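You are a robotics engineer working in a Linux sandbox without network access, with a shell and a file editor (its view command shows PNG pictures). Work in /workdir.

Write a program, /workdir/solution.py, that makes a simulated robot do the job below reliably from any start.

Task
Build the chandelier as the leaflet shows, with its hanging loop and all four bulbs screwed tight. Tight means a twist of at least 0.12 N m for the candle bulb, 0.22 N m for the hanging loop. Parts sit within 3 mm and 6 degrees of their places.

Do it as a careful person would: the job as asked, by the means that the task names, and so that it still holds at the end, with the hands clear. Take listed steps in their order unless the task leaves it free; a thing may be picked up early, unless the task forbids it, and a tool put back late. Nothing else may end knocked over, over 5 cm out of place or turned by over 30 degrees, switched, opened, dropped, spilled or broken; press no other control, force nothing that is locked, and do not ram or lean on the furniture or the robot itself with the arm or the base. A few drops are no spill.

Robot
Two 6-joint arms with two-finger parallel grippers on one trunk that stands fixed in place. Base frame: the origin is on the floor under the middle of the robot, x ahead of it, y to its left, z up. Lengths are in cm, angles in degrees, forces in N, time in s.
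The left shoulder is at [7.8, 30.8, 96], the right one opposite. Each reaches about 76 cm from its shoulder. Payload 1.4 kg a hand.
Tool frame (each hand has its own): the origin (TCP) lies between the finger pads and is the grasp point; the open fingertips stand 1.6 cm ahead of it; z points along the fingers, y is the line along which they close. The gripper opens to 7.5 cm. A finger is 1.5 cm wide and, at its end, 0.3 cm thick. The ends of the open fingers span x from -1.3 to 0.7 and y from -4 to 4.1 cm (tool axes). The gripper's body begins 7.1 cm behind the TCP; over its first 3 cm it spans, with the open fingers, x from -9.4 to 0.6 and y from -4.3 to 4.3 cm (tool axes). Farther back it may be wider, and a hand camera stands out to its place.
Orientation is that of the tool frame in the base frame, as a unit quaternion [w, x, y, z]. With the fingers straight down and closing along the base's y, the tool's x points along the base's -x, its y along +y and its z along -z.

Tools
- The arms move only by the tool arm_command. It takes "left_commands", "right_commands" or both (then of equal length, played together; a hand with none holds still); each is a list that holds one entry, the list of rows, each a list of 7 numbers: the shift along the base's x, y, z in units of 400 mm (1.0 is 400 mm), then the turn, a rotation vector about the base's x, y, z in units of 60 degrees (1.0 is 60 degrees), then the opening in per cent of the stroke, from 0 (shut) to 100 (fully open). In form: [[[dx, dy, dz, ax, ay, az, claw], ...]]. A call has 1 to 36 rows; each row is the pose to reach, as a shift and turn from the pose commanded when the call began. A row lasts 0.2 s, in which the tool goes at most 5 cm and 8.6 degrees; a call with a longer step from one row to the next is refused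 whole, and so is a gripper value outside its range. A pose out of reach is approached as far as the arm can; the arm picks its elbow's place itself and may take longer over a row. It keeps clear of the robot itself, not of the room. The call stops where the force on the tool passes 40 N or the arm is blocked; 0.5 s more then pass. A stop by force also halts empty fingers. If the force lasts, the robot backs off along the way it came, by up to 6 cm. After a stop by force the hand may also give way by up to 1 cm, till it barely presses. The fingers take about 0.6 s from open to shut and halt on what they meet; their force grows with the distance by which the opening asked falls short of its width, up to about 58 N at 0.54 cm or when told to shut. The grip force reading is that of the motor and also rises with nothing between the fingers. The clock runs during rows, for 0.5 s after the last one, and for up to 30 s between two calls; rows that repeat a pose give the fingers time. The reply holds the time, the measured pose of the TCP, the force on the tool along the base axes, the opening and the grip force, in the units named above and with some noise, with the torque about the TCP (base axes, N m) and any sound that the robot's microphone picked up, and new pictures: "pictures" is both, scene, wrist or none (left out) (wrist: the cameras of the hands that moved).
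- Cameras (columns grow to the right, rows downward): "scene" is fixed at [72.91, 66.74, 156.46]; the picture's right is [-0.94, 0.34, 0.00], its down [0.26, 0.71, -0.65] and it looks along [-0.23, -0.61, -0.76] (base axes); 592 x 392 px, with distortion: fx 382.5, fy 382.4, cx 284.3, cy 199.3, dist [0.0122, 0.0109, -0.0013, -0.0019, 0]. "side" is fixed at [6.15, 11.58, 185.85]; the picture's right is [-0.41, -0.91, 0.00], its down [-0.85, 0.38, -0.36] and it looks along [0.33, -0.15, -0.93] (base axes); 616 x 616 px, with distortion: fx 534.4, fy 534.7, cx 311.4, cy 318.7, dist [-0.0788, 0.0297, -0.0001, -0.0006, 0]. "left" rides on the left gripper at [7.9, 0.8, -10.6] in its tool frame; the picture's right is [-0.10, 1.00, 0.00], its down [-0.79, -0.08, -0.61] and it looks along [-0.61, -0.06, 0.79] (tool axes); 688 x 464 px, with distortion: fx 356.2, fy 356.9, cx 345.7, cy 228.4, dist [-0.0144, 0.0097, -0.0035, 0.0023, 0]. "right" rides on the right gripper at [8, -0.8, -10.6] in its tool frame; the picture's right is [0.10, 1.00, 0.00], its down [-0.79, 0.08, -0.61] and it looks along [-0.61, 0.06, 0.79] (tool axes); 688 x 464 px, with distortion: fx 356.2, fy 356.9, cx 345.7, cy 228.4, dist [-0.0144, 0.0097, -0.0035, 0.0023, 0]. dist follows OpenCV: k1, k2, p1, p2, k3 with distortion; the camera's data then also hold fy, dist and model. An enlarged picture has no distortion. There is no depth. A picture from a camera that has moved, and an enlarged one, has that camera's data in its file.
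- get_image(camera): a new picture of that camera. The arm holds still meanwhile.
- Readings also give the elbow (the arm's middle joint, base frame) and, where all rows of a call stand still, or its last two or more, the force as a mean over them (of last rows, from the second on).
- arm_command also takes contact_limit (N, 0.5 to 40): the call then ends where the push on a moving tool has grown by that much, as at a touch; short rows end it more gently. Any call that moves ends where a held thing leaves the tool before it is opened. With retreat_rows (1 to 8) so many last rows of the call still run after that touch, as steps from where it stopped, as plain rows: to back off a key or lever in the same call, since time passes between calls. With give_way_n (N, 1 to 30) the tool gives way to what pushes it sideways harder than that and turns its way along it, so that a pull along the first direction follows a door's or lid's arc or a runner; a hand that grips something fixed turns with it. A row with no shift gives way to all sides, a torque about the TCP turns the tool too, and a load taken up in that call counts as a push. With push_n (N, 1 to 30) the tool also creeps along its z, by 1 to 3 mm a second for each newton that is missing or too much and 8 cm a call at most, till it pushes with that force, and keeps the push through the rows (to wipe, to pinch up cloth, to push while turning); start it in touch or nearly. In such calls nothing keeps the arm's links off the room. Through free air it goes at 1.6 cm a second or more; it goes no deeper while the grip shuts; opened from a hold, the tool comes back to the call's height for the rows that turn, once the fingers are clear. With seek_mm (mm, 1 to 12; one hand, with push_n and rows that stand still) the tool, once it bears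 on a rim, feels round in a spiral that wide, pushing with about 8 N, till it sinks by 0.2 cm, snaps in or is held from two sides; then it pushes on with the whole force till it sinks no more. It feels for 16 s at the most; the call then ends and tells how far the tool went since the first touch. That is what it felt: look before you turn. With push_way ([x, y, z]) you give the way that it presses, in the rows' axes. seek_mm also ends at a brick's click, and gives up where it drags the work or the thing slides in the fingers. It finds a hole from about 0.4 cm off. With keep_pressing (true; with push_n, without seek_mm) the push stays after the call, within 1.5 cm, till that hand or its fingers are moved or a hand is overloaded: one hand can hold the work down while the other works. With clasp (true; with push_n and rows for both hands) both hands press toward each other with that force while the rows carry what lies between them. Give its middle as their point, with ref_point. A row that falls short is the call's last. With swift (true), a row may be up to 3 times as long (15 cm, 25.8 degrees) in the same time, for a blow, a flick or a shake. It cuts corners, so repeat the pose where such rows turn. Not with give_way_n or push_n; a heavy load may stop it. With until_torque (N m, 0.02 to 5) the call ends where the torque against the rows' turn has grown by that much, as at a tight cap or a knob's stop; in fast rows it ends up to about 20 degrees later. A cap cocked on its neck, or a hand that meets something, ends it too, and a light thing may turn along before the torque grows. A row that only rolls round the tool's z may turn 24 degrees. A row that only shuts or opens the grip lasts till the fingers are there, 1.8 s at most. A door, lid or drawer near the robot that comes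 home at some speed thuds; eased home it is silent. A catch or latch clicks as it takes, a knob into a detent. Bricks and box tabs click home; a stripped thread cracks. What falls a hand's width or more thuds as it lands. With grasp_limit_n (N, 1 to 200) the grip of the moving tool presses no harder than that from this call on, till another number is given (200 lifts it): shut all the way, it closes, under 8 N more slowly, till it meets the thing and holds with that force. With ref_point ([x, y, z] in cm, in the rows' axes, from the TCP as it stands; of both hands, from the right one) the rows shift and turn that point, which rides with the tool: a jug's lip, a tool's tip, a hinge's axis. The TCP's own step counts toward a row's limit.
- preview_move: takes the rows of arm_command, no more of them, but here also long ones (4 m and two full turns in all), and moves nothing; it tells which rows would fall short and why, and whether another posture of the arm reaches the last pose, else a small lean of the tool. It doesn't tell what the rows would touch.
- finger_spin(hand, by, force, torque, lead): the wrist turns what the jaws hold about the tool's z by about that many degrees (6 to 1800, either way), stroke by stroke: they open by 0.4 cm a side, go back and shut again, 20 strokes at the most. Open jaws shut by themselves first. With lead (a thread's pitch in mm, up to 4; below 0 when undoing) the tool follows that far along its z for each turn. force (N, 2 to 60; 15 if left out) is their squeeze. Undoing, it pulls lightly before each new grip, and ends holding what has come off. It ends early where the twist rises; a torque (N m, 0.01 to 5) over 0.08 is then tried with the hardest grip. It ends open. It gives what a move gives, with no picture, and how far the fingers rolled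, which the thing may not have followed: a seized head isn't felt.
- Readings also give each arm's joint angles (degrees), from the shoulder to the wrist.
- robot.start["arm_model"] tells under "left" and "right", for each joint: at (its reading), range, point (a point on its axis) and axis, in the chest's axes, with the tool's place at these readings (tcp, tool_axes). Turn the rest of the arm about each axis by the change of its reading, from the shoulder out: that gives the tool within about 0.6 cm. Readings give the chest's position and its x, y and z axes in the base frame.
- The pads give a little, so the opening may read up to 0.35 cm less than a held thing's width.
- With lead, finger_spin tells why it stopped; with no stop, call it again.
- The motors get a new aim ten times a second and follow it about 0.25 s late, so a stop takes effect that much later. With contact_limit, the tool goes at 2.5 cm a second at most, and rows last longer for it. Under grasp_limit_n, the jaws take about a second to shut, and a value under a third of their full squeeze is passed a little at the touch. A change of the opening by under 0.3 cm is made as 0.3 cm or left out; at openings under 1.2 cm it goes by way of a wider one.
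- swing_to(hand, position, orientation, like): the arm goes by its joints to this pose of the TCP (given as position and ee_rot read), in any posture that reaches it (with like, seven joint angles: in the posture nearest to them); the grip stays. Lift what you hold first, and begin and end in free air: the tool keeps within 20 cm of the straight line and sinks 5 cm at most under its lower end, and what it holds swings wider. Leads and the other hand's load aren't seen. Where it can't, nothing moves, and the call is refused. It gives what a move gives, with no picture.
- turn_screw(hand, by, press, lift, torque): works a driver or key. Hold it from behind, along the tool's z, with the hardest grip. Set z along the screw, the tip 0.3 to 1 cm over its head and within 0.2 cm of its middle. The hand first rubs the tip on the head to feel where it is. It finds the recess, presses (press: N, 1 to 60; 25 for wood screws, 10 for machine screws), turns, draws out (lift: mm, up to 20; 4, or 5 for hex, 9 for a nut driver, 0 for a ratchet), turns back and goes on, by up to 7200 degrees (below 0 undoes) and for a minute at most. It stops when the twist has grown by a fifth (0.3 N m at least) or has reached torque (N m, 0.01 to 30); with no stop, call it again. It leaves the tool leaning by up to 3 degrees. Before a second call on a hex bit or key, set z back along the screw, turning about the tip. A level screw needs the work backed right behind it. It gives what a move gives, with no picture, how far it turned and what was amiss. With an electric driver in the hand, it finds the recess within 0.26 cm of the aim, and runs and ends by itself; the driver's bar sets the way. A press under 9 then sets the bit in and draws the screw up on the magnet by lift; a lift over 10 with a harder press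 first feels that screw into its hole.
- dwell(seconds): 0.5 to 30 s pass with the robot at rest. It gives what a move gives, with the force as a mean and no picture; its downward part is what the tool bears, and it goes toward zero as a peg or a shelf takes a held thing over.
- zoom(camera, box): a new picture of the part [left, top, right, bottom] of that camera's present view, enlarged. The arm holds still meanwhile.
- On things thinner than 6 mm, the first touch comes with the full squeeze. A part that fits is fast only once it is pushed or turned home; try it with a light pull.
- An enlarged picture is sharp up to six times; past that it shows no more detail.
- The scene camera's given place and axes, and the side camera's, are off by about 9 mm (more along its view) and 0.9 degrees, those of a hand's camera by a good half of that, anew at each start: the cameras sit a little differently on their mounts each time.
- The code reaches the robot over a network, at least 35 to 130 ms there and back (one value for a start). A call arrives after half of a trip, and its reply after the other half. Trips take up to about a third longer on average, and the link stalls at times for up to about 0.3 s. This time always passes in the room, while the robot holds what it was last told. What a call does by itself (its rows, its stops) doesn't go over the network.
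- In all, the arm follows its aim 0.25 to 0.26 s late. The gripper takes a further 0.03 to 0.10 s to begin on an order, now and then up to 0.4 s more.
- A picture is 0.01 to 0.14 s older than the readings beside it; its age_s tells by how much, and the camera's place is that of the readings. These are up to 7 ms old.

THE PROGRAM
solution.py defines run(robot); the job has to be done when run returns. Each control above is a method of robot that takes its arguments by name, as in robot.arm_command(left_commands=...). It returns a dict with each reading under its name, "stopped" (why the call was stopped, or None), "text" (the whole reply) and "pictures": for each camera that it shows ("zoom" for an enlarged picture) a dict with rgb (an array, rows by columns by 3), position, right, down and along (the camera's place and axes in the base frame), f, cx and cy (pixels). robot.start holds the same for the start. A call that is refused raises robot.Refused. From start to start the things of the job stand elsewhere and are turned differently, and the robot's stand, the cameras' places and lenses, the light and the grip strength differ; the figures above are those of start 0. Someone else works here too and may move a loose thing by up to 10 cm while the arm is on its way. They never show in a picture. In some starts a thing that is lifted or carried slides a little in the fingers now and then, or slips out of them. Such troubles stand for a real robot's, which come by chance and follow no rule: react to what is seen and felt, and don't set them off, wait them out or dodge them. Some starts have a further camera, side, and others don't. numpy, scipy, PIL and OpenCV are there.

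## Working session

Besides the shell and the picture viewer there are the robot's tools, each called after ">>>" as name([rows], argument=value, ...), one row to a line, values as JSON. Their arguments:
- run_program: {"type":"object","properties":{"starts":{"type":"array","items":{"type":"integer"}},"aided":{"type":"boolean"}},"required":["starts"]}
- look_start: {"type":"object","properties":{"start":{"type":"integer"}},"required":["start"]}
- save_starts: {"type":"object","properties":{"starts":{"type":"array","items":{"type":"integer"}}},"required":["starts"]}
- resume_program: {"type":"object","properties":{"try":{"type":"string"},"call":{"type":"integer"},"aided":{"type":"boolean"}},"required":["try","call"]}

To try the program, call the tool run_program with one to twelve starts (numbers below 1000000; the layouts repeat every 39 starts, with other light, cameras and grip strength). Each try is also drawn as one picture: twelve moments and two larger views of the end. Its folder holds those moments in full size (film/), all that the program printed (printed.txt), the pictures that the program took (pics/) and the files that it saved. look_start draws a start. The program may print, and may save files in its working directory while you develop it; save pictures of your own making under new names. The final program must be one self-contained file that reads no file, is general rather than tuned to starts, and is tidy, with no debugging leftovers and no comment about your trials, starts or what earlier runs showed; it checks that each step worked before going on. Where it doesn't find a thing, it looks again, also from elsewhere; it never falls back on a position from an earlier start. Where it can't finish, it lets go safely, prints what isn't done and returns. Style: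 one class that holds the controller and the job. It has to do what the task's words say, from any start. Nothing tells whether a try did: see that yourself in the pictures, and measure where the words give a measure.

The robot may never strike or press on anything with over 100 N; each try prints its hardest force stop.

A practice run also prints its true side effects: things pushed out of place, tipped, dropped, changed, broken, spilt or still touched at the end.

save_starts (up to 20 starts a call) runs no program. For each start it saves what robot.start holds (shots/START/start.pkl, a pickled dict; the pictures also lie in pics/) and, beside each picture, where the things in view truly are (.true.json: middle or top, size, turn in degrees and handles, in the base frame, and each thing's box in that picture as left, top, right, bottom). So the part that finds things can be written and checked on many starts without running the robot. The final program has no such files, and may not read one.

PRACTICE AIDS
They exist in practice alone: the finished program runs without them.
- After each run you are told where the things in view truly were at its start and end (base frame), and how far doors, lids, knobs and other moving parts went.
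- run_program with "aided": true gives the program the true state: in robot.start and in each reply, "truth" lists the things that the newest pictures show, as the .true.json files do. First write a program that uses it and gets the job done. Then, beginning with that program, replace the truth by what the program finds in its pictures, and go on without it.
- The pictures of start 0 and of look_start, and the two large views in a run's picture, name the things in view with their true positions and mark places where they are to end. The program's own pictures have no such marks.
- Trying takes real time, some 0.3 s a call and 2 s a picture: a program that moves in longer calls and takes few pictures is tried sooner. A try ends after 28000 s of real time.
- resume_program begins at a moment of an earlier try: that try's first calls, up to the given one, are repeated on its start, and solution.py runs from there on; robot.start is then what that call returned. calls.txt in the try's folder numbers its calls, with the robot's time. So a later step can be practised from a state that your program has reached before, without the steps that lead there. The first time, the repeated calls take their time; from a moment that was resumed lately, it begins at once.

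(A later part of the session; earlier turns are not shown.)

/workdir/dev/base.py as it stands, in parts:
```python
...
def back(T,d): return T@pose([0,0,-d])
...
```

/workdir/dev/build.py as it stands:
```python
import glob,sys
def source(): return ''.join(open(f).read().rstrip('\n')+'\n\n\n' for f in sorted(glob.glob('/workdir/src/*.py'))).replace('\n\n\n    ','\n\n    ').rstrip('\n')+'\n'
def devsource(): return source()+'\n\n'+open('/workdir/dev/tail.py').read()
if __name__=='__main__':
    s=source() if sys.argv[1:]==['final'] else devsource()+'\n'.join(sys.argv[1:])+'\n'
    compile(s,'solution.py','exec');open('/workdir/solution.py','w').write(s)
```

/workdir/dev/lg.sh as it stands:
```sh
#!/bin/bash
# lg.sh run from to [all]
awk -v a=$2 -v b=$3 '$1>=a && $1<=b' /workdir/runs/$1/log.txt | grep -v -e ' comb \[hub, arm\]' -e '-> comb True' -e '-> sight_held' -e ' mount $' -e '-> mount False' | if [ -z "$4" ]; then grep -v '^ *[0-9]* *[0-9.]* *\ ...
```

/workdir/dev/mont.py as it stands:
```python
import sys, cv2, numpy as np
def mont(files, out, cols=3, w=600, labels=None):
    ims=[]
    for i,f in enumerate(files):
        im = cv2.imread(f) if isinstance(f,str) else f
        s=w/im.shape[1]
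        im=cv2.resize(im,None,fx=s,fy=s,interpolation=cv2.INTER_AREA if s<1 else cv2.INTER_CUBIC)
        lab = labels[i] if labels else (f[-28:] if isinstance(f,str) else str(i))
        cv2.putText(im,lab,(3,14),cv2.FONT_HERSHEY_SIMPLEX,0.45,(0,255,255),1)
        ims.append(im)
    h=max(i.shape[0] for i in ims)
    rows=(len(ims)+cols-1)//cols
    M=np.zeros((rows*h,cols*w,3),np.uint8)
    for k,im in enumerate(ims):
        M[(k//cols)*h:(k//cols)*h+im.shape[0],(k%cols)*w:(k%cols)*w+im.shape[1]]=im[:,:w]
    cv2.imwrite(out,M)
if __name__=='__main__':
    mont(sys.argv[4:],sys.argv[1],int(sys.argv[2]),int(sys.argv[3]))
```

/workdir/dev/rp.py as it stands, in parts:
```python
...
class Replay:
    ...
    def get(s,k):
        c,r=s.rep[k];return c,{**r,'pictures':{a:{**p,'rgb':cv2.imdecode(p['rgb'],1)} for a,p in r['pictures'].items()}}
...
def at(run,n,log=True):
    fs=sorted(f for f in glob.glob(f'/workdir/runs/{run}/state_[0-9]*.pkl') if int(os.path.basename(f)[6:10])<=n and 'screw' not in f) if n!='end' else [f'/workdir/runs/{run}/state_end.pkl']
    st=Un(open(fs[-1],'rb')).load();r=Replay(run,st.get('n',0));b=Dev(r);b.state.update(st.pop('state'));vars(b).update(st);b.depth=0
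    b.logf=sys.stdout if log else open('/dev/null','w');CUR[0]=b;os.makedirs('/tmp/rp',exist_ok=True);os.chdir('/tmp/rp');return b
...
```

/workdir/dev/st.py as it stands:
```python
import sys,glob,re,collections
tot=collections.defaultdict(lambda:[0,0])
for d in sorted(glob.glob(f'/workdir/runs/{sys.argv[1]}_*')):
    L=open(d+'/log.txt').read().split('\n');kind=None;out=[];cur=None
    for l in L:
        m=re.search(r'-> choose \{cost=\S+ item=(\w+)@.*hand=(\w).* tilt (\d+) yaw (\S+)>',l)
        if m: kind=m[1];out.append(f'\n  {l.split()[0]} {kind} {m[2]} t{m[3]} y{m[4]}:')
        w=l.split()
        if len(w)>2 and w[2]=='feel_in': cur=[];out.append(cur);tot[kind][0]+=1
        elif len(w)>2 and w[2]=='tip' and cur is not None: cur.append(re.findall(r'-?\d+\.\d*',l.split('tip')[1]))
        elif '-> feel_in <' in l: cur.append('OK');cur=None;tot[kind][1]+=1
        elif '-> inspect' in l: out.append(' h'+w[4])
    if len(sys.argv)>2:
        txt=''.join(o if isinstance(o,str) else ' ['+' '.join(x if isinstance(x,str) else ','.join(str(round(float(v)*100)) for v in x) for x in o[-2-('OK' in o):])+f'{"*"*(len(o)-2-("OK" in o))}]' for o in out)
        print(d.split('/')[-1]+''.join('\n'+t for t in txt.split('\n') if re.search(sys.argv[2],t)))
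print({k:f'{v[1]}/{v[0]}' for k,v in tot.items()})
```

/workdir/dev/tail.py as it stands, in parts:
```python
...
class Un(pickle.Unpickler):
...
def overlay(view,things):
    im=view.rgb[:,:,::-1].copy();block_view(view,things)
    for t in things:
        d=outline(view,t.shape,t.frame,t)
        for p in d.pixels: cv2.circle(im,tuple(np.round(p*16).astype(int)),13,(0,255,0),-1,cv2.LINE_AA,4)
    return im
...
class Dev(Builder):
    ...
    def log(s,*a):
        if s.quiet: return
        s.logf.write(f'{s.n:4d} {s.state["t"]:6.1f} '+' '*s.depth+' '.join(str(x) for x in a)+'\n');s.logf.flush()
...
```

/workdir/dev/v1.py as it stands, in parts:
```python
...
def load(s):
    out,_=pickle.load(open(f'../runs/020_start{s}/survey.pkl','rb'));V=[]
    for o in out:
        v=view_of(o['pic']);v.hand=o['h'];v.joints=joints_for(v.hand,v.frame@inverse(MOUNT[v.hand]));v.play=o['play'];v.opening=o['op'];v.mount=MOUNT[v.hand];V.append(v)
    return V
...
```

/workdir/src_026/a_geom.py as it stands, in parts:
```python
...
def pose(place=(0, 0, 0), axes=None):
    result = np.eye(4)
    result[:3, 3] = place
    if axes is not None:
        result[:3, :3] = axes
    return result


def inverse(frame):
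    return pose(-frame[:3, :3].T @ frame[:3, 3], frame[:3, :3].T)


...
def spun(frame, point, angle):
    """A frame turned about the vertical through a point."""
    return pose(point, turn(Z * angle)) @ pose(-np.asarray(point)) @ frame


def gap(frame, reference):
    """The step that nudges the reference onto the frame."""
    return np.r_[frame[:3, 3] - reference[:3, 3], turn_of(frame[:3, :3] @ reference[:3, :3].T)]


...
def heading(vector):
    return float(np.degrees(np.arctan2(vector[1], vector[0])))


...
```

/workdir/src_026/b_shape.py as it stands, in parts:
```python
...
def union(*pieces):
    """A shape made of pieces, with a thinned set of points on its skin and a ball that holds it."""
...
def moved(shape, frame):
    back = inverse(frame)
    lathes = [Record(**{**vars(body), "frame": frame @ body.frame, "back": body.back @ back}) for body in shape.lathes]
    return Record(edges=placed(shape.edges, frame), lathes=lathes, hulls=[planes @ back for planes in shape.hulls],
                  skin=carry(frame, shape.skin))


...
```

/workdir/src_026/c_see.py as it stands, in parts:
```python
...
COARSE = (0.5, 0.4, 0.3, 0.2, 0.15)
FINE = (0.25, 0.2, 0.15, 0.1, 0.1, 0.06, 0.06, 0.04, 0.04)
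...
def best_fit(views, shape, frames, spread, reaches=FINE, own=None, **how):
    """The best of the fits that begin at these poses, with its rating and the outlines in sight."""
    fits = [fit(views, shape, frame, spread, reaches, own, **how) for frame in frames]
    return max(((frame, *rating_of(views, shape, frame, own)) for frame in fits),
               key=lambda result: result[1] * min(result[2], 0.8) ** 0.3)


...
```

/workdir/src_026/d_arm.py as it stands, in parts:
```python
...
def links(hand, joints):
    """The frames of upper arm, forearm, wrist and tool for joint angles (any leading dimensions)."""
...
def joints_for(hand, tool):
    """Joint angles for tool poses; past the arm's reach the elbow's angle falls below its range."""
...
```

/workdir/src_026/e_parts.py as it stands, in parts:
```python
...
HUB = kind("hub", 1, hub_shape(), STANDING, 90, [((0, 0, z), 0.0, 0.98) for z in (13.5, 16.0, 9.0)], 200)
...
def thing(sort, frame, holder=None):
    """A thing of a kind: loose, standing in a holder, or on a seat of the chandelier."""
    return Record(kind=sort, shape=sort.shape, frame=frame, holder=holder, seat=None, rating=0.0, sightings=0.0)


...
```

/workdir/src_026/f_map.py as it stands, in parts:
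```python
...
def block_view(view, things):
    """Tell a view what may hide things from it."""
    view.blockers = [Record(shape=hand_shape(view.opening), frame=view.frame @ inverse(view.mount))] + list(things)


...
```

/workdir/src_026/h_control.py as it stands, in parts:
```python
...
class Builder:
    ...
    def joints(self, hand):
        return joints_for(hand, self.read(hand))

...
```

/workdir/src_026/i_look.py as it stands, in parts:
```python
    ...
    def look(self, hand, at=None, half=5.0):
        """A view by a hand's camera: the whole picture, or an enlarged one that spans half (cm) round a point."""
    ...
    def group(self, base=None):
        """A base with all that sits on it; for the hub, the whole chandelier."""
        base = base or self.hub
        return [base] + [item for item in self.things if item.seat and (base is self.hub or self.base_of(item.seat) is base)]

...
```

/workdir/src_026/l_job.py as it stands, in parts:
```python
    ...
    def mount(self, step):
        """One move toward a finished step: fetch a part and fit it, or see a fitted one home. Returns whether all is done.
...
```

```bash
cd /workdir/dev; cat > tq.py <<'E'
from rp import *
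def jac(hand,q):
    T=links(hand,q)[3];return np.array([gap(links(hand,q+0.01*e)[3],T)/0.01*np.r_[[57.3/100]*3,1,1,1] for e in np.eye(6)])
def taus(r,hand):
    w,x,y,z=r[hand+'_ee_rot'];T=pose(r[hand+'_position'],Rotation.from_quat([x,y,z,w]).as_matrix());q=joints_for(hand,T)
    return q,jac(hand,q)@np.r_[r[hand+'_force'],r[hand+'_torque']]
if __name__=='__main__':
    run,hand,a,b=sys.argv[1],sys.argv[2],int(sys.argv[3]),int(sys.argv[4]);R=Replay(run,0)
    for n in range(a,b):
        c,r=R.rep[n]
        if c=='arm_command':
            q,t=taus(r,hand)
            if r[hand+'_opening']<4: print(n,'q',q.round(0),'tau',t,'F',r[hand+'_force'],'T',r[hand+'_torque'],'S' if r['stopped'] else '')
E
python tq.py 026_start0 left 301 352 | sed -E 's/ +/ /g'; python - <<'E'
from rp import *
R=Replay('026_start0',0);print(R.rep[339][1]['text']);print(R.rep[335][1]['text'])
E
```

```text
302 q [43. 38. 62. 75. 98. 71.] tau [ 0.13 -0.47 -1.49 -1.36 -0.09 0.2 ] F [3.8, -4.1, 0.8] T [0.0, 0.01, -0.04] 
303 q [ 47. 37. 65. 79. 82. -114.] tau [ 0.28 -1.84 -2.21 -1.41 -0.16 -0.12] F [2.4, -3.6, 3.3] T [-0.3, -0.14, 0.11] 
306 q [43. 38. 62. 73. 97. 62.] tau [ 0.38 -0.03 -0.82 -0.89 -0.1 0.12] F [2.1, -3.2, -0.1] T [0.05, -0.02, -0.04] 
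307 q [ 47. 36. 66. 78. 83. -116.] tau [-0.19 -2. -3.08 -1.95 0.1 -0.2 ] F [6.2, -5.9, 4.7] T [0.11, 0.21, 0.11] 
310 q [43. 38. 63. 72. 97. 60.] tau [ 0.16 -0.12 -0.8 -0.79 -0.06 0.06] F [2.3, -2.6, 0.2] T [0.04, 0.04, -0.07] 
311 q [ 47. 37. 65. 79. 83. -115.] tau [-0.1 -2.2 -3.36 -2.26 0.14 -0.3 ] F [6.5, -6.3, 4.6] T [0.0, 0.03, 0.06] 
314 q [43. 39. 63. 72. 97. 60.] tau [-0.25 -0.49 -1.26 -1.09 0.08 0.13] F [3.5, -2.6, 0.8] T [-0.01, -0.03, -0.03] 
315 q [ 47. 37. 66. 78. 83. -115.] tau [-0.03 0.11 0.83 0.79 -0.2 0.24] F [-2.7, 2.4, -0.2] T [-0.16, 0.04, 0.12] 
318 q [43. 39. 63. 72. 97. 60.] tau [ 0.22 -0.32 -0.92 -0.85 -0.1 0.11] F [2.0, -2.6, 0.4] T [-0.04, -0.04, -0.03] 
319 q [ 47. 37. 66. 78. 83. -115.] tau [-0.2 -1.57 -2.37 -1.53 0.1 -0.18] F [4.8, -4.3, 3.4] T [0.02, 0.11, 0.06] 
322 q [43. 39. 63. 72. 97. 60.] tau [ 0.35 -0.52 -0.39 -0.23 -0.2 0.08] F [-0.7, -0.5, 0.6] T [-0.22, -0.17, 0.03] 
323 q [ 47. 37. 66. 78. 83. -115.] tau [-0.6 0.19 1.36 1.17 0.03 0.33] F [-3.6, 5.1, -0.8] T [-0.32, -0.17, 0.11] 
326 q [43. 39. 64. 71. 97. 60.] tau [ 0.03 0.22 -0.5 -0.62 0.09 0.03] F [2.3, -2.2, -0.4] T [0.17, 0.05, -0.06] 
327 q [ 47. 37. 66. 78. 83. -115.] tau [ 0.26 -1.46 -2.25 -1.72 -0.07 -0.12] F [3.2, -4.5, 2.2] T [-0.25, -0.24, 0.16] 
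330 q [43. 39. 64. 72. 97. 61.] tau [ 0.28 -0.24 -0.38 -0.32 -0.11 0.03] F [0.3, -1.1, 0.3] T [-0.05, -0.06, -0.03] 
331 q [ 47. 37. 66. 77. 83. -115.] tau [ 0.05 -1.18 -1.46 -0.99 -0.13 0.02] F [1.6, -2.3, 1.9] T [-0.27, -0.12, 0.18] 
334 q [43. 39. 63. 72. 97. 61.] tau [ 0.08 -0.44 -0.85 -0.74 -0.07 0.1 ] F [1.6, -1.8, 0.5] T [-0.12, -0.1, -0.02] 
335 q [ 47. 37. 65. 78. 81. -111.] tau [ 0.14 -1.82 -2.91 -1.74 -0.02 0.38] F [4.8, -7.6, 4.8] T [0.49, 0.18, 0.71] 
338 q [43. 38. 64. 73. 97. 64.] tau [-0.25 -0.52 -1.41 -1.4 -0.18 0.27] F [3.5, -2.8, 0.2] T [-0.38, -0.06, 0.04] 
339 q [42. 39. 63. 73. 97. 65.] tau [-0.92 -0.97 -1.31 -1.13 -0.07 0.39] F [2.7, -0.5, 0.8] T [-0.62, -0.19, 0.23] S
340 q [42. 39. 64. 73. 97. 65.] tau [-0.24 -1.04 -1.83 -1.59 -0.23 0.53] F [3.3, -3.4, 1.1] T [-0.43, -0.19, 0.27] 
343 q [43. 38. 65. 71. 98. 64.] tau [-0.38 -0.61 -0.52 -0.39 -0.16 0.11] F [0.5, 0.6, 0.5] T [-0.48, -0.1, 0.04] 
344 q [ 48. 38. 64. 74. 82. -70.] tau [ 0.07 -0.26 0.02 0.08 0.05 -0.07] F [-0.8, 0.9, 0.2] T [-0.13, -0.18, -0.09] S
345 q [ 48. 38. 64. 74. 82. -70.] tau [ 0.53 -0.32 -0.9 -0.96 -0.05 -0.13] F [0.9, -2.7, -0.2] T [-0.14, -0.33, 0.01] 
348 q [ 43. 37. 67. 78. 97. 106.] tau [-0.09 -1.19 -1.29 -1.17 0.01 0.3 ] F [0.5, -0.7, 0.5] T [-0.61, -0.74, 0.15] 
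349 q [ 48. 38. 64. 73. 81. -75.] tau [ 0.42 -1.84 -2.59 -1.77 0.09 0.51] F [2.3, -6.4, 3.4] T [0.13, -0.44, 0.83] 
t: 781.0
left_position: [37.14, -1.21, 92.9]
left_ee_rot: [0.074, -0.199, 0.977, 0.0]
left_force: [2.7, -0.5, 0.8]
left_torque: [-0.62, -0.19, 0.23]
left_opening: 2.81
left_grasp_force: 26.0
left_joint angles: [42.5, 38.7, 0.0, 63.3, 72.9, 96.9, 65.2]
left_elbow: [19.59, 17.47, 116.58]
right_position: [17.32, -41.36, 104.18]
right_ee_rot: [0.198, 0.372, 0.903, -0.081]
right_force: [-0.6, 0.1, 0.4]
right_torque: [0.02, -0.02, 0.02]
right_opening: 5.27
right_grasp_force: 0.1
right_joint angles: [-45.2, -34.8, 0.0, 114.8, 75.4, 89.8, -0.4]
right_elbow: [-3.2, -20.69, 117.69]
left joints allow a turn about the tool's z of: [190.0, -50.0]
chest position: [-0.0, 0.0, 96.0]
chest axes: [[1.0, 0.0, 0.0], [0.0, 1.0, -0.0001], [0.0, 0.0001, 1.0]]
stopped in row 3 (left hand): the torque grew by the amount asked; the commanded pose is now the measured one
t: 770.6
left_position: [37.13, -1.58, 92.92]
left_ee_rot: [0.032, 0.98, 0.184, -0.071]
left_force: [4.8, -7.6, 4.8]
left_torque: [0.49, 0.18, 0.71]
left_opening: 2.78
left_grasp_force: 30.6
left_joint angles: [47.3, 37.4, 0.0, 65.3, 78.5, 81.1, -111.5]
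left_elbow: [18.21, 16.69, 117.01]
right_position: [17.33, -41.36, 104.18]
right_ee_rot: [0.198, 0.372, 0.903, -0.081]
right_force: [0.4, 0.1, -0.2]
right_torque: [-0.03, -0.04, -0.01]
right_opening: 5.27
right_grasp_force: 0.0
right_joint angles: [-45.2, -34.8, 0.0, 114.8, 75.4, 89.7, -0.4]
right_elbow: [-3.2, -20.69, 117.69]
left joints allow a turn about the tool's z of: [0.0, -60.0]
chest position: [-0.0, -0.02, 96.0]
chest axes: [[1.0, 0.0, 0.0], [0.0, 1.0, 0.0001], [0.0, -0.0001, 1.0]]
```

```bash
cd /workdir/dev; cat > tz.py <<'E'
from rp import *
import re
for d in sorted(glob.glob(f'/workdir/runs/{sys.argv[1]}')):
    run=d.split('/')[-1]
    if not os.path.exists(d+'/replies.pkl'): continue
    R=Replay(run,0);out=[];k=0
    for l in open(d+'/log.txt'):
        w=l.split()
        if len(w)>3 and w[2]=='screw': k+=1
        if k==1 and len(w)>3 and w[2]=='.' and 'F[' in l and int(w[4])>20 and 'op 2.' in l or k==1 and 'F[' in l and 'op 3.' in l and int(w[4])>20:
            r=R.rep[int(w[0])][1];h={'l':'left','r':'right'}[w[3]];v=re.findall(r'-?\d+\.\d*',l.split('miss')[1])
            out.append(f"{r[h+'_torque'][2]*100:.0f}/{float(v[5]):.1f}{'S' if r['stopped'] else ''}@{r[h+'_position'][2]%10:.2f}")
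    print(run,' '.join(out))
E
python tz.py '026_start*'
```

```text
026_start0 11/0.5@3.44 11/0.4@3.48 6/0.8@3.27 12/0.5@2.93 6/0.8@2.89 11/0.8@2.83 16/1.4@2.88 18/1.5@2.87 71/4.4@2.92 23/-174.0S@2.90 -9/44.7S@2.86 83/4.2@2.78 -1/154.1S@2.84
026_start11 6/0.2@3.70 9/0.5@3.41 4/0.6@3.22 5/0.9@3.20 7/0.7@3.02 9/0.7@2.92 10/0.8@2.90 14/1.0@2.89 42/2.6@2.85 4/158.5S@2.57 52/3.0@2.89 12/173.7S@2.61 42/2.4@2.84
026_start13 11/0.6@2.99 10/0.6@2.77 12/0.6@2.77 10/0.9@2.70 12/0.9@2.70 12/0.9@2.69 11/0.9@2.71 31/2.3@2.69 8/125.2S@2.86 14/59.5S@2.69
026_start16 7/0.3@3.19 -6/0.5@3.08 9/0.7@2.96 11/0.9@2.84 6/0.9@2.67 8/0.9@2.55 8/0.4@2.56 19/1.1@2.61 52/3.0@2.69 3/-178.5S@2.77 89/5.4@2.56 19/-173.5S@2.74
026_start2 7/0.3@3.48 8/0.4@3.33 13/0.3@3.14 10/0.3@2.97 9/0.0@2.91 6/0.7@2.77 7/0.8@2.79 32/2.0@2.81 3/132.5S@2.82 9/27.4S@2.78
026_start6 9/0.7@3.25 11/0.7@3.20 9/0.8@3.00 10/0.8@3.06 9/1.5@2.86 14/1.2@2.86 6/1.2@2.85 15/1.3@2.89 51/2.8@2.88 21/171.3S@2.90 0/131.0S@2.93 54/2.5@2.78
026_start7 9/0.6@3.41 10/0.4@3.26 9/0.6@3.26 9/0.5@2.96 13/0.3@2.87 12/0.6@2.87 -3/10.6S@2.83 36/1.7@2.79 0/106.9S@2.94 58/3.5@2.79 56/5.8@2.77 5/-175.7S@2.92 51/3.2@2.76
026_start8 
```

```bash
cd /workdir/dev; python st.py 026 . | awk '{$1=$1};1' | grep -v -E '^[0-9]+ [a-z]+ . t[0-9]+ y-?[0-9]+: \[[^]]*OK\**\] h-?0\.[01][0-9]$' | cut -c1-250; grep -h -A3 -e '-> rock' ../runs/026_start*/log.txt | grep -c .; for s in 0 2 6 7 8 11 13 16; do grep -h -e 'choose_site' ../runs/026_start$s/log.txt | sed -E 's/ +/ /g; s/start=.*stays/stays/' | cut -c1-110; done
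```

```text
026_start0
162 arm l t0 y-30:
275 loop r t60 y-90: [-12,-2,-6 -4,2,-63 OK] h0.54 h-0.09 h-0.08 h-0.13
026_start11
243 loop r t82 y90: [-14,-5,-22 -19,2,-27] [-34,12,-14 -9,-15,-81 OK] h0.57
026_start13
162 arm r t30 y30:
264 collar r t15 y-150:
293 loop r t82 y90: [-16,22,1 32,4,2] [-27,20,-8 -10,5,-74 OK] h0.59 hSETBACK hSETBACK
026_start16
158 arm l t8 y-15:
183 arm l t8 y90: [-2,-36,17 25,-21,15] [-10,9,20 20,7,-80 OK] h0.03
297 loop r t60 y-90: [-22,6,2 4,-20,-60 OK] h0.60 h-0.15 h-0.18 h-0.19
026_start2
169 arm l t30 y-30:
279 loop r t82 y90: [-19,24,-36 4,-3,-72 OK] h0.62 hSETBACK
026_start4
026_start6
88 arm l t0 y90: [-35,0,27 13,3,-43*] [29,14,-39 12,7,-85 OK] h0.04
163 arm l t8 y-30:
276 loop l t68 y-120: [-16,-24,3 12,-3,-48 OK] h0.55 h-0.08
026_start7
160 arm l t15 y-30:
271 loop r t82 y90: [-25,17,-2 25,3,-2] [15,-20,-15 -9,-15,-65 OK**] h0.58
026_start8
99 arm l t38 y150:
163 cover r t38 y180: [3,-21,19 20,-9,17**] [17,-34,16 -38,-9,-106 OK] h0.14
223 collar r t38 y180: [-25,30,9 23,49,8**] [-14,23,15 44,24,13] [1,-24,17 15,35,15] [-7,32,20 50,15,20**] [-27,-23,3 -17,-35,-3**]
295 collar r t38 y180: [26,-10,20 31,41,20**] [-21,12,5 -32,-13,-114 OK] h0.08
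342 loop r t60 y-90: [-28,20,36 17,13,36] [2,-12,45 -8,8,43] [4,-20,22 -3,-19,22**] [-10,-20,43 7,25,42] [-8,16,32 14,22,44]
406 loop r t60 y-90: [-32,17,1 41,2,12] [-28,27,3 40,2,13] [-7,25,12 5,-4,17] []
{'arm': '39/41', 'cover': '8/9', 'column': '8/8', 'collar': '8/14', 'loop': '7/19'}
0
 42 102.5 -> choose_site {cost=19.88 frame=<[37.5 0. 74. ] tilt 0 yaw 45> stays=False} cpu 1.6
 95 241.6 -> choose_site {cost=13.75 frame=<[37.77 -0.41 74. ] tilt 0 yaw 44> stays=True} cpu 1.1
 42 106.7 -> choose_site {cost=16.44 frame=<[31.5 -1.5 74. ] tilt 0 yaw 45> stays=False} cpu 2.7
 109 284.8 -> choose_site {cost=8.34 frame=<[31.82 -1.41 74. ] tilt 0 yaw -43> stays=True} cpu 1.7
 42 106.6 -> choose_site {cost=14.05 frame=<[32.5 0. 74. ] tilt 0 yaw 45> stays=False} cpu 1.9
 76 202.4 -> choose_site {cost=11.85 frame=<[32.5 0. 74. ] tilt 0 yaw 45> stays=False} cpu 2.3
 88 225.6 -> choose_site {cost=8.34 frame=<[32.57 -0.17 74. ] tilt 0 yaw 46> stays=True} cpu 1.2
 42 110.8 -> choose_site {cost=14.38 frame=<[32. -1.5 74. ] tilt 0 yaw 45> stays=False} cpu 5.9
 97 277.3 -> choose_site {cost=8.89 frame=<[31.78 -0.99 74. ] tilt 0 yaw 43> stays=True} cpu 2.5
 42 106.0 -> choose_site {cost=19.75 frame=<[37.5 -4.5 74. ] tilt 0 yaw 45> stays=False} cpu 1.6
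 54 139.7 -> choose_site {cost=18.55 frame=<[37.59 -4.69 74. ] tilt 0 yaw 42> stays=True} cpu 1.1
 42 104.1 -> choose_site {cost=8.03 frame=<[32.5 13.5 74. ] tilt 0 yaw 45> stays=False} cpu 2.9
 68 172.3 -> choose_site {cost=3.20 frame=<[32.72 13.4 74. ] tilt 0 yaw 42> stays=True} cpu 0.8
 42 110.5 -> choose_site {cost=17.31 frame=<[31.5 -4.5 74. ] tilt 0 yaw 45> stays=False} cpu 3.4
 95 255.7 -> choose_site {cost=10.51 frame=<[31.57 -4.55 74. ] tilt 0 yaw 45> stays=True} cpu 1.9
 42 104.7 -> choose_site {cost=20.55 frame=<[38.5 4.5 74. ] tilt 0 yaw 45> stays=False} cpu 1.7
 96 257.7 -> choose_site {cost=15.06 frame=<[38.67 4.57 74. ] tilt 0 yaw 45> stays=True} cpu 1.2
```

```bash
cd /workdir; W=200 dev/lg.sh 026_start8 228 252 all | grep -v -e '> aim_at' | cut -c1-200; ls runs/026_start8 | grep -E '^v0(2[2-9]|3[4-9]|4)' | tr '\n' ' '
```

```text
 228 462.0 -> grip 3.50 
 229 463.8 . r 6 [62.15 -53.63 80.39] miss [.16 -.19 .31 -.4 -.51 -.25] [-5. 2. -2.] op 3.5 tip [25.46 -48.99 -13.79]
 229 463.8 insert
 230 469.0 . r 23 [37.01 -5.36 96.05] miss [.07 -.24 -.25 -.51 .38 -.25] [. 1. -2.] op 3.5 tip [.01 -.07 1.85]
 230 469.0 feel_in
 232 469.0 fit sight_held .65 share 1.46 [.01 .03 -.39 .12 -.01 -.17]
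 232 469.0 fit sight_base .58 share .34 [.07 .06 -.02 .29 -.2 .03]
 233 471.4 . r 5 [36.66 -4.66 94.9] miss [-.14 .09 .01 .04 -.05 .38] [1. -1. 2.] op 3.5 tip [-.3 .28 1.01]
 235 471.4 fit sight_held .66 share 1.41 [.03 .02 -.03 -.24 .2 .32]
 235 471.4 fit sight_base .51 share .32 [.06 .02 -.11 .11 -.2 .06]
 236 473.6 . r 5 [36.8 -4.76 94.29] miss [-.02 -.01 . .04 .01 .05] [. -1. 1.] op 3.5 tip [-.06 .04 .5]
 237 475.4 . r 6 [36.63 -5.13 93.21] miss [-.19 -.37 -.39 -.87 .65 -.02] F[-. -. -1.2] [-1. -1. 2.] op 3.5 tip [-.37 -.21 -.59]
 237 475.4 tip [-.37 -.21 -.59]
 238 477.1 . r 6 [36.71 -4.95 94.11] miss [-.12 -.19 -.18 -.41 .06 -.21] [. -1. -2.] op 3.5 tip [-.4 .14 .32]
 239 478.7 . r 5 [36.57 -4.84 93.93] miss [-.25 -.09 .34 -.45 .41 .04] F[-. -. -1.2] [-. -1. 6.] op 3.5 tip [-.43 .09 .13]
 239 478.7 tip [-.43 .09 .13]
 240 480.0 . r 4 [37. -4.55 94.67] miss [.16 .22 .4 .36 -.42 .08] [. 1. -1.] op 3.5 tip [.13 .28 .89]
 241 482.2 . r 8 [36.73 -4.65 93.88] miss [-.08 .09 .3 .28 .04 .43] F[-. -. -1.2] [-1. . 4.] op 3.46 tip [-.25 .3 .09]
 241 482.2 tip [-.25 .3 .09]
 242 486.0 . r 16 [37.41 -4.77 93.86] miss [.21 .45 .8 1.27 -.93 .17] F[. -. -1.2] [-. -. 6.] op 3.46 tip [.23 .49 .08]
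 242 486.0 tip [.23 .49 .08]
 243 487.3 . r 4 [37.5 -4.72 95.83] miss [.19 -.07 -.22 -.11 .04 -.45] [-. 1. -3.] op 3.46 tip [.52 .27 2.05]
 243 487.3 feel_in
 245 487.3 fit sight_held .63 share 1.42 [.11 -.03 -.15 .93 9.09 -1.5]
 245 487.3 fit sight_base .54 share .29 [.03 .11 -.03 .22 -.18 .09]
 246 489.8 . r 5 [36.7 -4.65 94.7] miss [-.08 .12 -.06 .09 .08 .03] [3. 2. .] op 3.46 tip [-.36 .44 .93]
 248 489.8 fit sight_held .70 share 1.42 [-. . -. .03 -.11 -.06]
 248 489.8 fit sight_base .56 share .25 [.08 -.03 -.03 .02 -.14 -.18]
 249 491.9 . r 4 [36.74 -4.74 94.24] miss [-.07 .07 . .25 .08 .52] [-2. -2. -2.] op 3.46 tip [-.12 .12 .5]
 250 493.6 . r 6 [36.83 -4.78 93.89] miss [.02 .03 .36 .22 -.15 .1] F[-. -. -1.2] [. 1. 5.] op 3.46 tip [-.14 .23 .15]
 250 493.6 tip [-.14 .23 .15]
 251 497.4 . r 16 [37.53 -4.97 93.86] miss [.41 .21 .86 .87 -1.42 -.22] F[. -. -1.2] [-4. -3. 2.] op 3.46 tip [.44 .24 .13]
 251 497.4 tip [.44 .24 .13]
 252 498.8 . r 4 [37.54 -4.96 96.07] miss [.06 -.04 .02 -.04 .1 .02] [-1. . -4.] op 3.46 tip [.53 .15 2.34]
 252 498.8 feel_in
v0222_height_of.jpg v0225_sight_loose.jpg v0232_aim_at.jpg v0235_aim_at.jpg v0245_aim_at.jpg v0248_aim_at.jpg v0254_aim_at.jpg v0257_aim_at.jpg v0263_aim_at.jpg v0266_aim_at.jpg v0276_aim_at.jpg v0279_aim_at.jpg v0295_sight_loose.jpg v0297_sight_loose.jpg v0342_sight_loose.jpg v0344_sight_loose.jpg v0351_aim_at.jpg v0354_aim_at.jpg v0360_aim_at.jpg v0363_aim_at.jpg v0369_aim_at.jpg v0372_aim_at.jpg v0382_aim_at.jpg v0385_aim_at.jpg v0391_aim_at.jpg v0394_aim_at.jpg v0406_sight_loose.jpg v0408_sight_loose.jpg v0415_aim_at.jpg v0418_aim_at.jpg v0424_aim_at.jpg v0427_aim_at.jpg v0433_aim_at.jpg v0436_aim_at.jpg v0442_aim_at.jpg v0445_aim_at.jpg v0454_sight_loose.jpg 
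```

```bash
cd /workdir; python dev/mont.py /tmp/a.png 1 1376 runs/026_start8/v0248_aim_at.jpg runs/026_start8/v0354_aim_at.jpg runs/026_start8/v0445_aim_at.jpg; W=200 dev/lg.sh 026_start8 349 358 all | grep -v -e '> aim_at' | cut -c1-200;  W=200 dev/lg.sh 026_start8 440 470 | cut -c1-150
```

```text
 349 657.0 . r 25 [37.4 -5.15 95.4] miss [-.03 -.01 -.09 -.58 .18 .06] [2. -1. -1.] op 2.76 tip [-.07 .08 1.96]
 349 657.0 feel_in
 351 657.0 fit sight_held .44 share 1.69 [-.09 -.01 -.57 1.01 -3.99 .38]
 351 657.0 fit sight_base .65 share .67 [.19 .03 -.05 .14 -.18 .]
 352 659.4 . r 5 [37.26 -4.5 94.31] miss [.06 -.2 .13 -.1 .18 -.02] [7. -1. -2.] op 2.76 tip [-.11 -. 1.13]
 354 659.4 fit sight_held .43 share 1.74 [.19 . -.07 -.14 2.59 -.15]
 354 659.4 fit sight_base .69 share .65 [.04 .05 -.03 .1 -.22 .16]
 355 661.6 . r 5 [37.12 -4.41 93.48] miss [-.06 -.15 -.01 .04 .28 .04] [-. . .] op 2.76 tip [-.25 .09 .49]
 356 663.4 . r 6 [37.08 -4.3 93.35] miss [-.07 -.07 .57 .68 .23 -.06] F[-. -. -1.2] [-2. -2. 4.] op 2.76 tip [-.28 .2 .36]
 356 663.4 tip [-.28 .2 .36]
 357 667.2 . r 16 [37.58 -4.45 93.36] miss [.13 .16 1.07 2.16 -.08 .08] F[. -. -1.2] [-3. -. 4.] op 2.76 tip [.17 .13 .36]
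 357 667.2 tip [.17 .13 .36]
 358 668.5 . r 4 [37.69 -4.39 95.47] miss [.05 .14 .07 .23 -.14 .29] [1. -. -3.] op 2.76 tip [.19 .31 2.46]
 358 668.5 feel_in
 440 782.0 feel_in
 442 782.0 fit sight_held .63 share 1.71 [.03 . -.04 -.09 .16 -.08]
 442 782.0 fit sight_base .28 share .55 [-.34 .32 .05 .02 -.32 -.18]
 442 782.0 -> aim_at <[36.69 -4.41 91.2] tilt 0 yaw 43> cpu .6
 445 784.2 fit sight_held .61 share 1.71 [-.01 .02 -.01 .02 -.26 -.38]
 445 784.2 fit sight_base -.03 share .49 [.01 .02 -.03 -.08 .07 -.09]
 445 784.2 -> aim_at SETBACK the seat of the hanging loop is not where it was cpu .5
 445 784.2 -> feel_in SETBACK the seat of the hanging loop is not where it was cpu 1.4
 445 784.2 -> insert SETBACK the seat of the hanging loop is not where it was cpu 6.1
 445 784.2 -> mount SETBACK the seat of the hanging loop is not where it was cpu 6.5
 445 784.2 PRINT Setback: the seat of the hanging loop is not where it was.
 446 785.7 -> grip 2.76 
 447 786.9 set_down
 449 792.8 fit sight_held .60 share .85 [-.02 .02 -. .21 -.16 -.56]
 452 797.3 -> grip 3.95 
 454 799.0 -> sight_loose True loop@[40.35 -54.86 75.26] .55 
 454 799.0 mount
 454 799.0 find_chandelier
 456 803.7 fit sight_base .26 share .66 [.89 -.32 .02 .1 .01 45.07]
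 458 809.0 fit sight_base .28 share .77 [.76 -.35 .07 .02 -.05 45.31]
 460 815.5 fit sight_base .19 share .86 [.67 -.04 .07 -.1 .04 44.47]
 462 821.1 fit sight_base .28 share .68 [.88 -.23 .06 .1 .04 44.47]
 462 821.1 -> find_chandelier SETBACK the chandelier is not where it stood cpu 14.8
 462 821.1 -> mount SETBACK the chandelier is not where it stood cpu 14.8
 462 821.1 PRINT Setback: the chandelier is not where it stood.
 462 821.1 mount
 462 821.1 find_chandelier
 464 827.1 fit sight_base .25 share .91 [.49 -.3 .11 .01 -.02 44.79]
 466 832.8 fit sight_base .23 share .79 [.91 -.13 -.01 .06 . 45.21]
 468 837.8 fit sight_base .31 share .79 [.76 -.44 -. .1 -.09 45.3]
 470 842.9 fit sight_base .27 share .65 [.75 -.29 .06 .12 -.05 45.05]
 470 842.9 -> find_chandelier SETBACK the chandelier is not where it stood cpu 13.2
 470 842.9 -> mount SETBACK the chandelier is not where it stood cpu 13.2
 470 842.9 PRINT Setback: the chandelier is not where it stood.
 470 842.9 Traceback (most recent call last):
 470 842.9 PRINT calls 470 cpu 135 MB 363 seated 7
```

View /tmp/a.png

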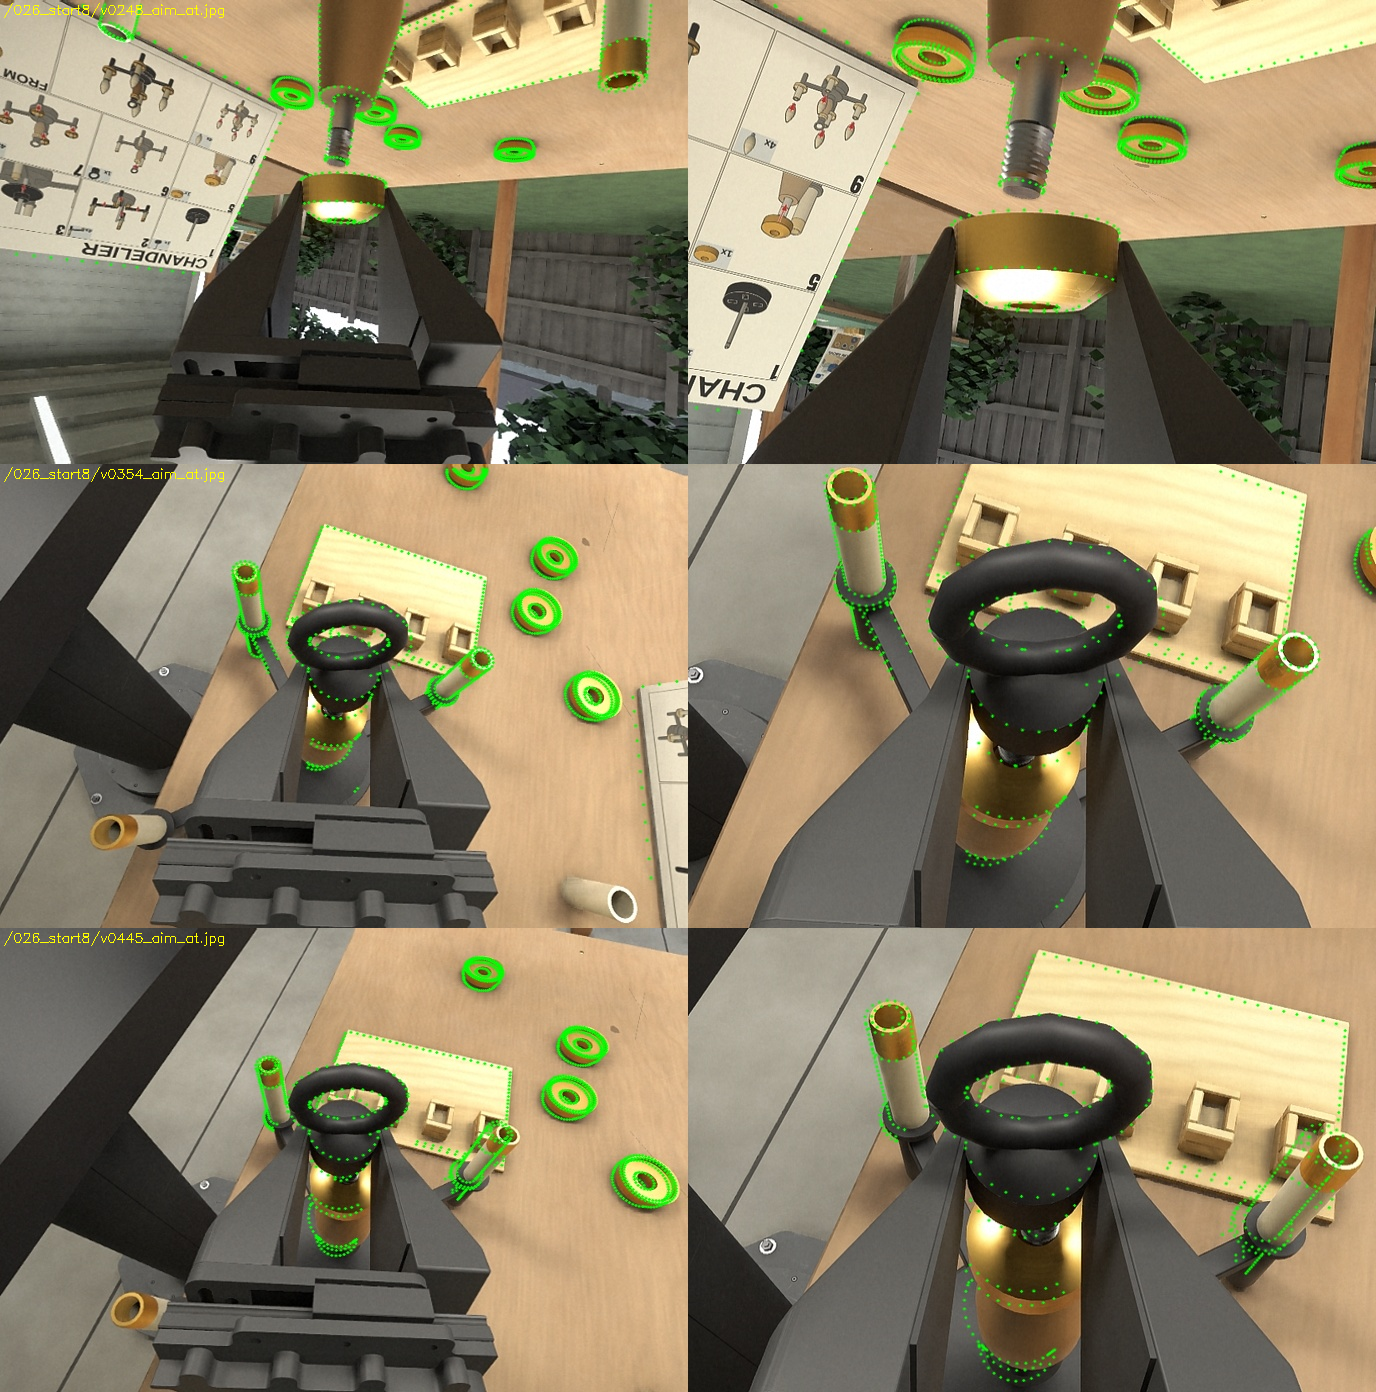

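```bash
cd /workdir/dev; python - <<'E'
from rp import *
for f in sorted(glob.glob('/workdir/runs/026_start8/state_0*mount.pkl'))+['/workdir/runs/026_start8/state_end.pkl']:
    st=Un(open(f,'rb')).load();h=st['hub']
    print(f[-14:-9],h.frame[:3,3],round(heading(h.frame[:3,0]),1),[gap(inverse(h.frame@p.frame)@p.part.frame,np.eye(4))[[0,1,2,5]] for s in st['steps'] for p in s if p.part])
E
grep -n -e find_chand ../runs/026_start8/log.txt | head -5; W=120 ./lg.sh 026_start8 252 415 | grep 'sight_base'
```

```text
0054_ [37.59 -4.69 74.  ] 42.2 []
0077_ [37.41 -4.82 74.  ] 42.5 [array([-0.03,  0.01,  0.01, -0.26])]
0099_ [37.47 -4.81 74.  ] 42.3 [array([-0.03,  0.01,  0.01, -0.26]), array([-0.01, -0.04,  0.09,  0.39])]
0121_ [37.39 -4.65 74.  ] 42.3 [array([-0.03,  0.01,  0.01, -0.26]), array([-0.06, -0.03,  0.02,  0.13])]
0142_ [37.43 -4.86 74.  ] 42.1 [array([-0.03,  0.01,  0.01, -0.26]), array([-0.02, -0.01,  0.05,  0.4 ]), array([-0.06, -0.03,  0.02,  0.13])]
0163_ [37.38 -4.64 74.  ] 42.2 [array([-0.03,  0.01,  0.01, -0.26]), array([-0.02, -0.01,  0.05,  0.4 ]), array([-0.06, -0.03,  0.02,  0.13]), array([-0.02,  0.01,  0.13,  0.44])]
0198_ [37.42 -4.73 74.  ] 42.0 [array([-0.03,  0.01,  0.01, -0.26]), array([-0.02, -0.01,  0.05,  0.4 ]), array([-0.06, -0.03,  0.02,  0.13]), array([-0.02,  0.01,  0.13,  0.44]), array([ -0.02,  -0.01,   0.14, -28.87])]
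0223_ [37.4  -4.71 74.  ] 42.2 [array([-0.03,  0.01,  0.01, -0.26]), array([-0.02, -0.01,  0.05,  0.4 ]), array([-0.06, -0.03,  0.02,  0.13]), array([-0.02,  0.01,  0.13,  0.44]), array([ -0.02,  -0.01,   0.14, -28.87]), array([  0.02,   0.01,   0.1 , -46.02])]
0295_ [37.37 -4.75 74.  ] 42.3 [array([-0.03,  0.01,  0.01, -0.26]), array([-0.02, -0.01,  0.05,  0.4 ]), array([-0.06, -0.03,  0.02,  0.13]), array([-0.02,  0.01,  0.13,  0.44]), array([ -0.02,  -0.01,   0.14, -28.87]), array([  0.02,   0.01,   0.1 , -46.02])]
0329_ [37.35 -4.71 74.  ] 42.2 [array([-0.03,  0.01,  0.01, -0.26]), array([-0.02, -0.01,  0.05,  0.4 ]), array([-0.06, -0.03,  0.02,  0.13]), array([-0.02,  0.01,  0.13,  0.44]), array([ -0.02,  -0.01,   0.14, -28.87]), array([  0.02,   0.01,   0.1 , -46.02]), array([-0.03,  0.03,  0.08,  0.87])]
0342_ [37.35 -4.71 74.  ] 42.2 [array([-0.03,  0.01,  0.01, -0.26]), array([-0.02, -0.01,  0.05,  0.4 ]), array([-0.06, -0.03,  0.02,  0.13]), array([-0.02,  0.01,  0.13,  0.44]), array([ -0.02,  -0.01,   0.14, -28.87]), array([  0.02,   0.01,   0.1 , -46.02]), array([-0.03,  0.03,  0.08,  0.87])]
0406_ [37.14 -4.73 74.  ] 43.1 [array([-0.02,  0.01,  0.01, -0.26]), array([-0.02, -0.01,  0.05,  0.4 ]), array([-0.06, -0.03,  0.02,  0.13]), array([-0.02,  0.01,  0.13,  0.44]), array([ -0.01,  -0.01,   0.14, -28.87]), array([  0.02,   0.01,   0.1 , -46.02]), array([-0.03,  0.03,  0.08,  0.87])]
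0454_ [37.14 -4.73 74.  ] 43.1 [array([-0.02,  0.01,  0.01, -0.26]), array([-0.02, -0.01,  0.05,  0.4 ]), array([-0.06, -0.03,  0.02,  0.13]), array([-0.02,  0.01,  0.13,  0.44]), array([ -0.01,  -0.01,   0.14, -28.87]), array([  0.02,   0.01,   0.1 , -46.02]), array([-0.03,  0.03,  0.08,  0.87])]
0462_ [37.14 -4.73 74.  ] 43.1 [array([-0.02,  0.01,  0.01, -0.26]), array([-0.02, -0.01,  0.05,  0.4 ]), array([-0.06, -0.03,  0.02,  0.13]), array([-0.02,  0.01,  0.13,  0.44]), array([ -0.01,  -0.01,   0.14, -28.87]), array([  0.02,   0.01,   0.1 , -46.02]), array([-0.03,  0.03,  0.08,  0.87])]
/stat [37.14 -4.73 74.  ] 43.1 [array([-0.02,  0.01,  0.01, -0.26]), array([-0.02, -0.01,  0.05,  0.4 ]), array([-0.06, -0.03,  0.02,  0.13]), array([-0.02,  0.01,  0.13,  0.44]), array([ -0.01,  -0.01,   0.14, -28.87]), array([  0.02,   0.01,   0.1 , -46.02]), array([-0.03,  0.03,  0.08,  0.87])]
44:  52  137.3   find_chandelier
812: 454  799.0  find_chandelier
821: 462  821.1  -> find_chandelier SETBACK the chandelier is not where it stood cpu 14.8
825: 462  821.1  find_chandelier
834: 470  842.9  -> find_chandelier SETBACK the chandelier is not where it stood cpu 13.2
 254 498.8 fit sight_base .54 share .22 [.03 .11 -.01 .28 -.24 .19]
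 257 501.0 fit sight_base .53 share .27 [.02 .09 -.05 .28 -.18 -.07]
 263 510.1 fit sight_base .48 share .22 [.14 .07 -.01 .26 -.25 .01]
 266 512.3 fit sight_base .50 share .25 [.06 .01 -.07 .01 -.18 -.1]
 276 527.6 fit sight_base .53 share .24 [.03 .12 .01 .28 -.26 .25]
 279 529.8 fit sight_base .48 share .25 [.06 .01 -. .12 -.07 -.17]
 304 572.0 fit sight_base .55 share .32 [.02 -.05 -.02 -.06 .01 -.02]
 307 574.5 fit sight_base .53 share .37 [.04 .12 -.04 .28 -.16 .04]
 317 590.8 fit sight_base .54 share .28 [-.02 .18 -.05 .13 -.12 .16]
 320 593.1 fit sight_base .46 share .32 [.05 -.23 . -.11 -.06 -.26]
 328 605.8 fit sight_base .53 share .18 [.03 .11 -.02 .08 -.09 -.]
 351 657.0 fit sight_base .65 share .67 [.19 .03 -.05 .14 -.18 .]
 354 659.4 fit sight_base .69 share .65 [.04 .05 -.03 .1 -.22 .16]
 360 668.5 fit sight_base .65 share .62 [.1 .03 -.03 .13 -.26 -.07]
 363 670.9 fit sight_base .68 share .58 [.1 . -.07 .25 -.21 -.14]
 369 680.0 fit sight_base .67 share .61 [.06 .04 . .17 -.28 .02]
 372 682.3 fit sight_base .68 share .60 [.04 .05 .03 .3 -.16 -.09]
 382 697.6 fit sight_base .67 share .54 [.02 .14 .17 .23 -.19 .15]
 385 700.1 fit sight_base .39 share .47 [.05 .04 -.01 .12 -.23 -.39]
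 391 709.1 fit sight_base .34 share .53 [-.17 .1 .09 .12 -.23 -.04]
 394 711.5 fit sight_base .26 share .68 [-.27 .34 .03 .18 -.22 .07]
 415 748.0 fit sight_base .28 share .66 [-.29 .33 .04 .08 -.36 -.21]
```

```bash
cd /workdir/dev; python - <<'E'
from rp import *
b=at('026_start8',454,False);ims=[]
for n,h in ((456,None),(458,None),(354,'right'),(353,'right')):
    if n<400: b=at('026_start8',342,False)
    c,r=b.robot.get(n);h=[k for k in r['pictures']][0];b.state.update(r);b.robot.n=n-1
    hand=h if h!='zoom' else 'right'
    v=b.look(hand) if c=='get_image' else b.look(hand,np.array([37,-4.5,93.]))
    g=b.group();back=inverse(b.hub.frame);whole=union(*[moved(i.shape,back@i.frame) for i in g]);block_view(v,[])
    for spread in ((0.6,0.6,0.15,0.3,0.3,2.0),(0.6,0.6,0.6,2,2,2.0)):
        f,rt,sh=best_fit([v],whole,[spun(b.hub.frame,b.hub.frame[:3,3],a) for a in(-4,0,4)],spread,COARSE+FINE[3:],pivot=np.zeros(3),play=1.5)
        print(n,hand,v.joints.round(0),round(rt,2),gap(f,b.hub.frame))
    t=thing(HUB,f);t.shape=whole;ims.append(cv2.resize(overlay(v,[t]+[x for x in b.things if not any(x is y for y in g)]),(688,464)))
cv2.imwrite('/tmp/a.png',np.vstack([np.hstack(ims[:2]),np.hstack(ims[2:])]))
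print({h:a.errors for h,a in b.arms.items()})
E
```

```text
456 right [ 38.  15.  85.  69.  86. -23.] 0.17 [ 0.21  0.58  0.03 -0.02 -0.01  3.56]
456 right [ 38.  15.  85.  69.  86. -23.] 0.21 [ 0.12  0.37  0.36 -0.42  0.21  3.23]
458 right [ 40.  20.  83.  67.  88. -11.] 0.3 [ 0.72 -0.37  0.11  0.04 -0.08  0.42]
458 right [ 40.  20.  83.  67.  88. -11.] 0.32 [ 0.68 -0.31  0.33  0.19 -0.56 -0.1 ]
354 right [ 16.  25. 110.  35.  33.  94.] 0.57 [ 0.16  0.05 -0.03  0.02 -0.17  0.18]
354 right [ 16.  25. 110.  35.  33.  94.] 0.6 [ 0.17  0.09 -0.07  0.36 -0.29  0.15]
353 right [ 16.  25. 110.  35.  33.  94.] 0.57 [ 0.16  0.03 -0.05  0.12 -0.29  0.12]
353 right [ 16.  25. 110.  35.  33.  94.] 0.57 [ 0.18  0.05 -0.07  0.32 -0.39  0.14]
{'left': array([-0.  , -0.65, -0.1 ,  0.22,  0.04, -2.89, -0.29,  0.05, -0.31,  0.09, -0.26,  0.04,  0.13,  0.32,  0.15, -0.12, -0.3 , -0.46,  0.32, -0.02,  0.11]), 'right': array([-0.12,  0.37, -0.45,  1.42, -0.81,  1.32,  0.29, -0.05, -0.24, -0.22, -1.14,  0.05,  0.19,  0.47,  0.14,  0.62,  0.  , -1.47, -0.51,  0.03,  0.03])}
```

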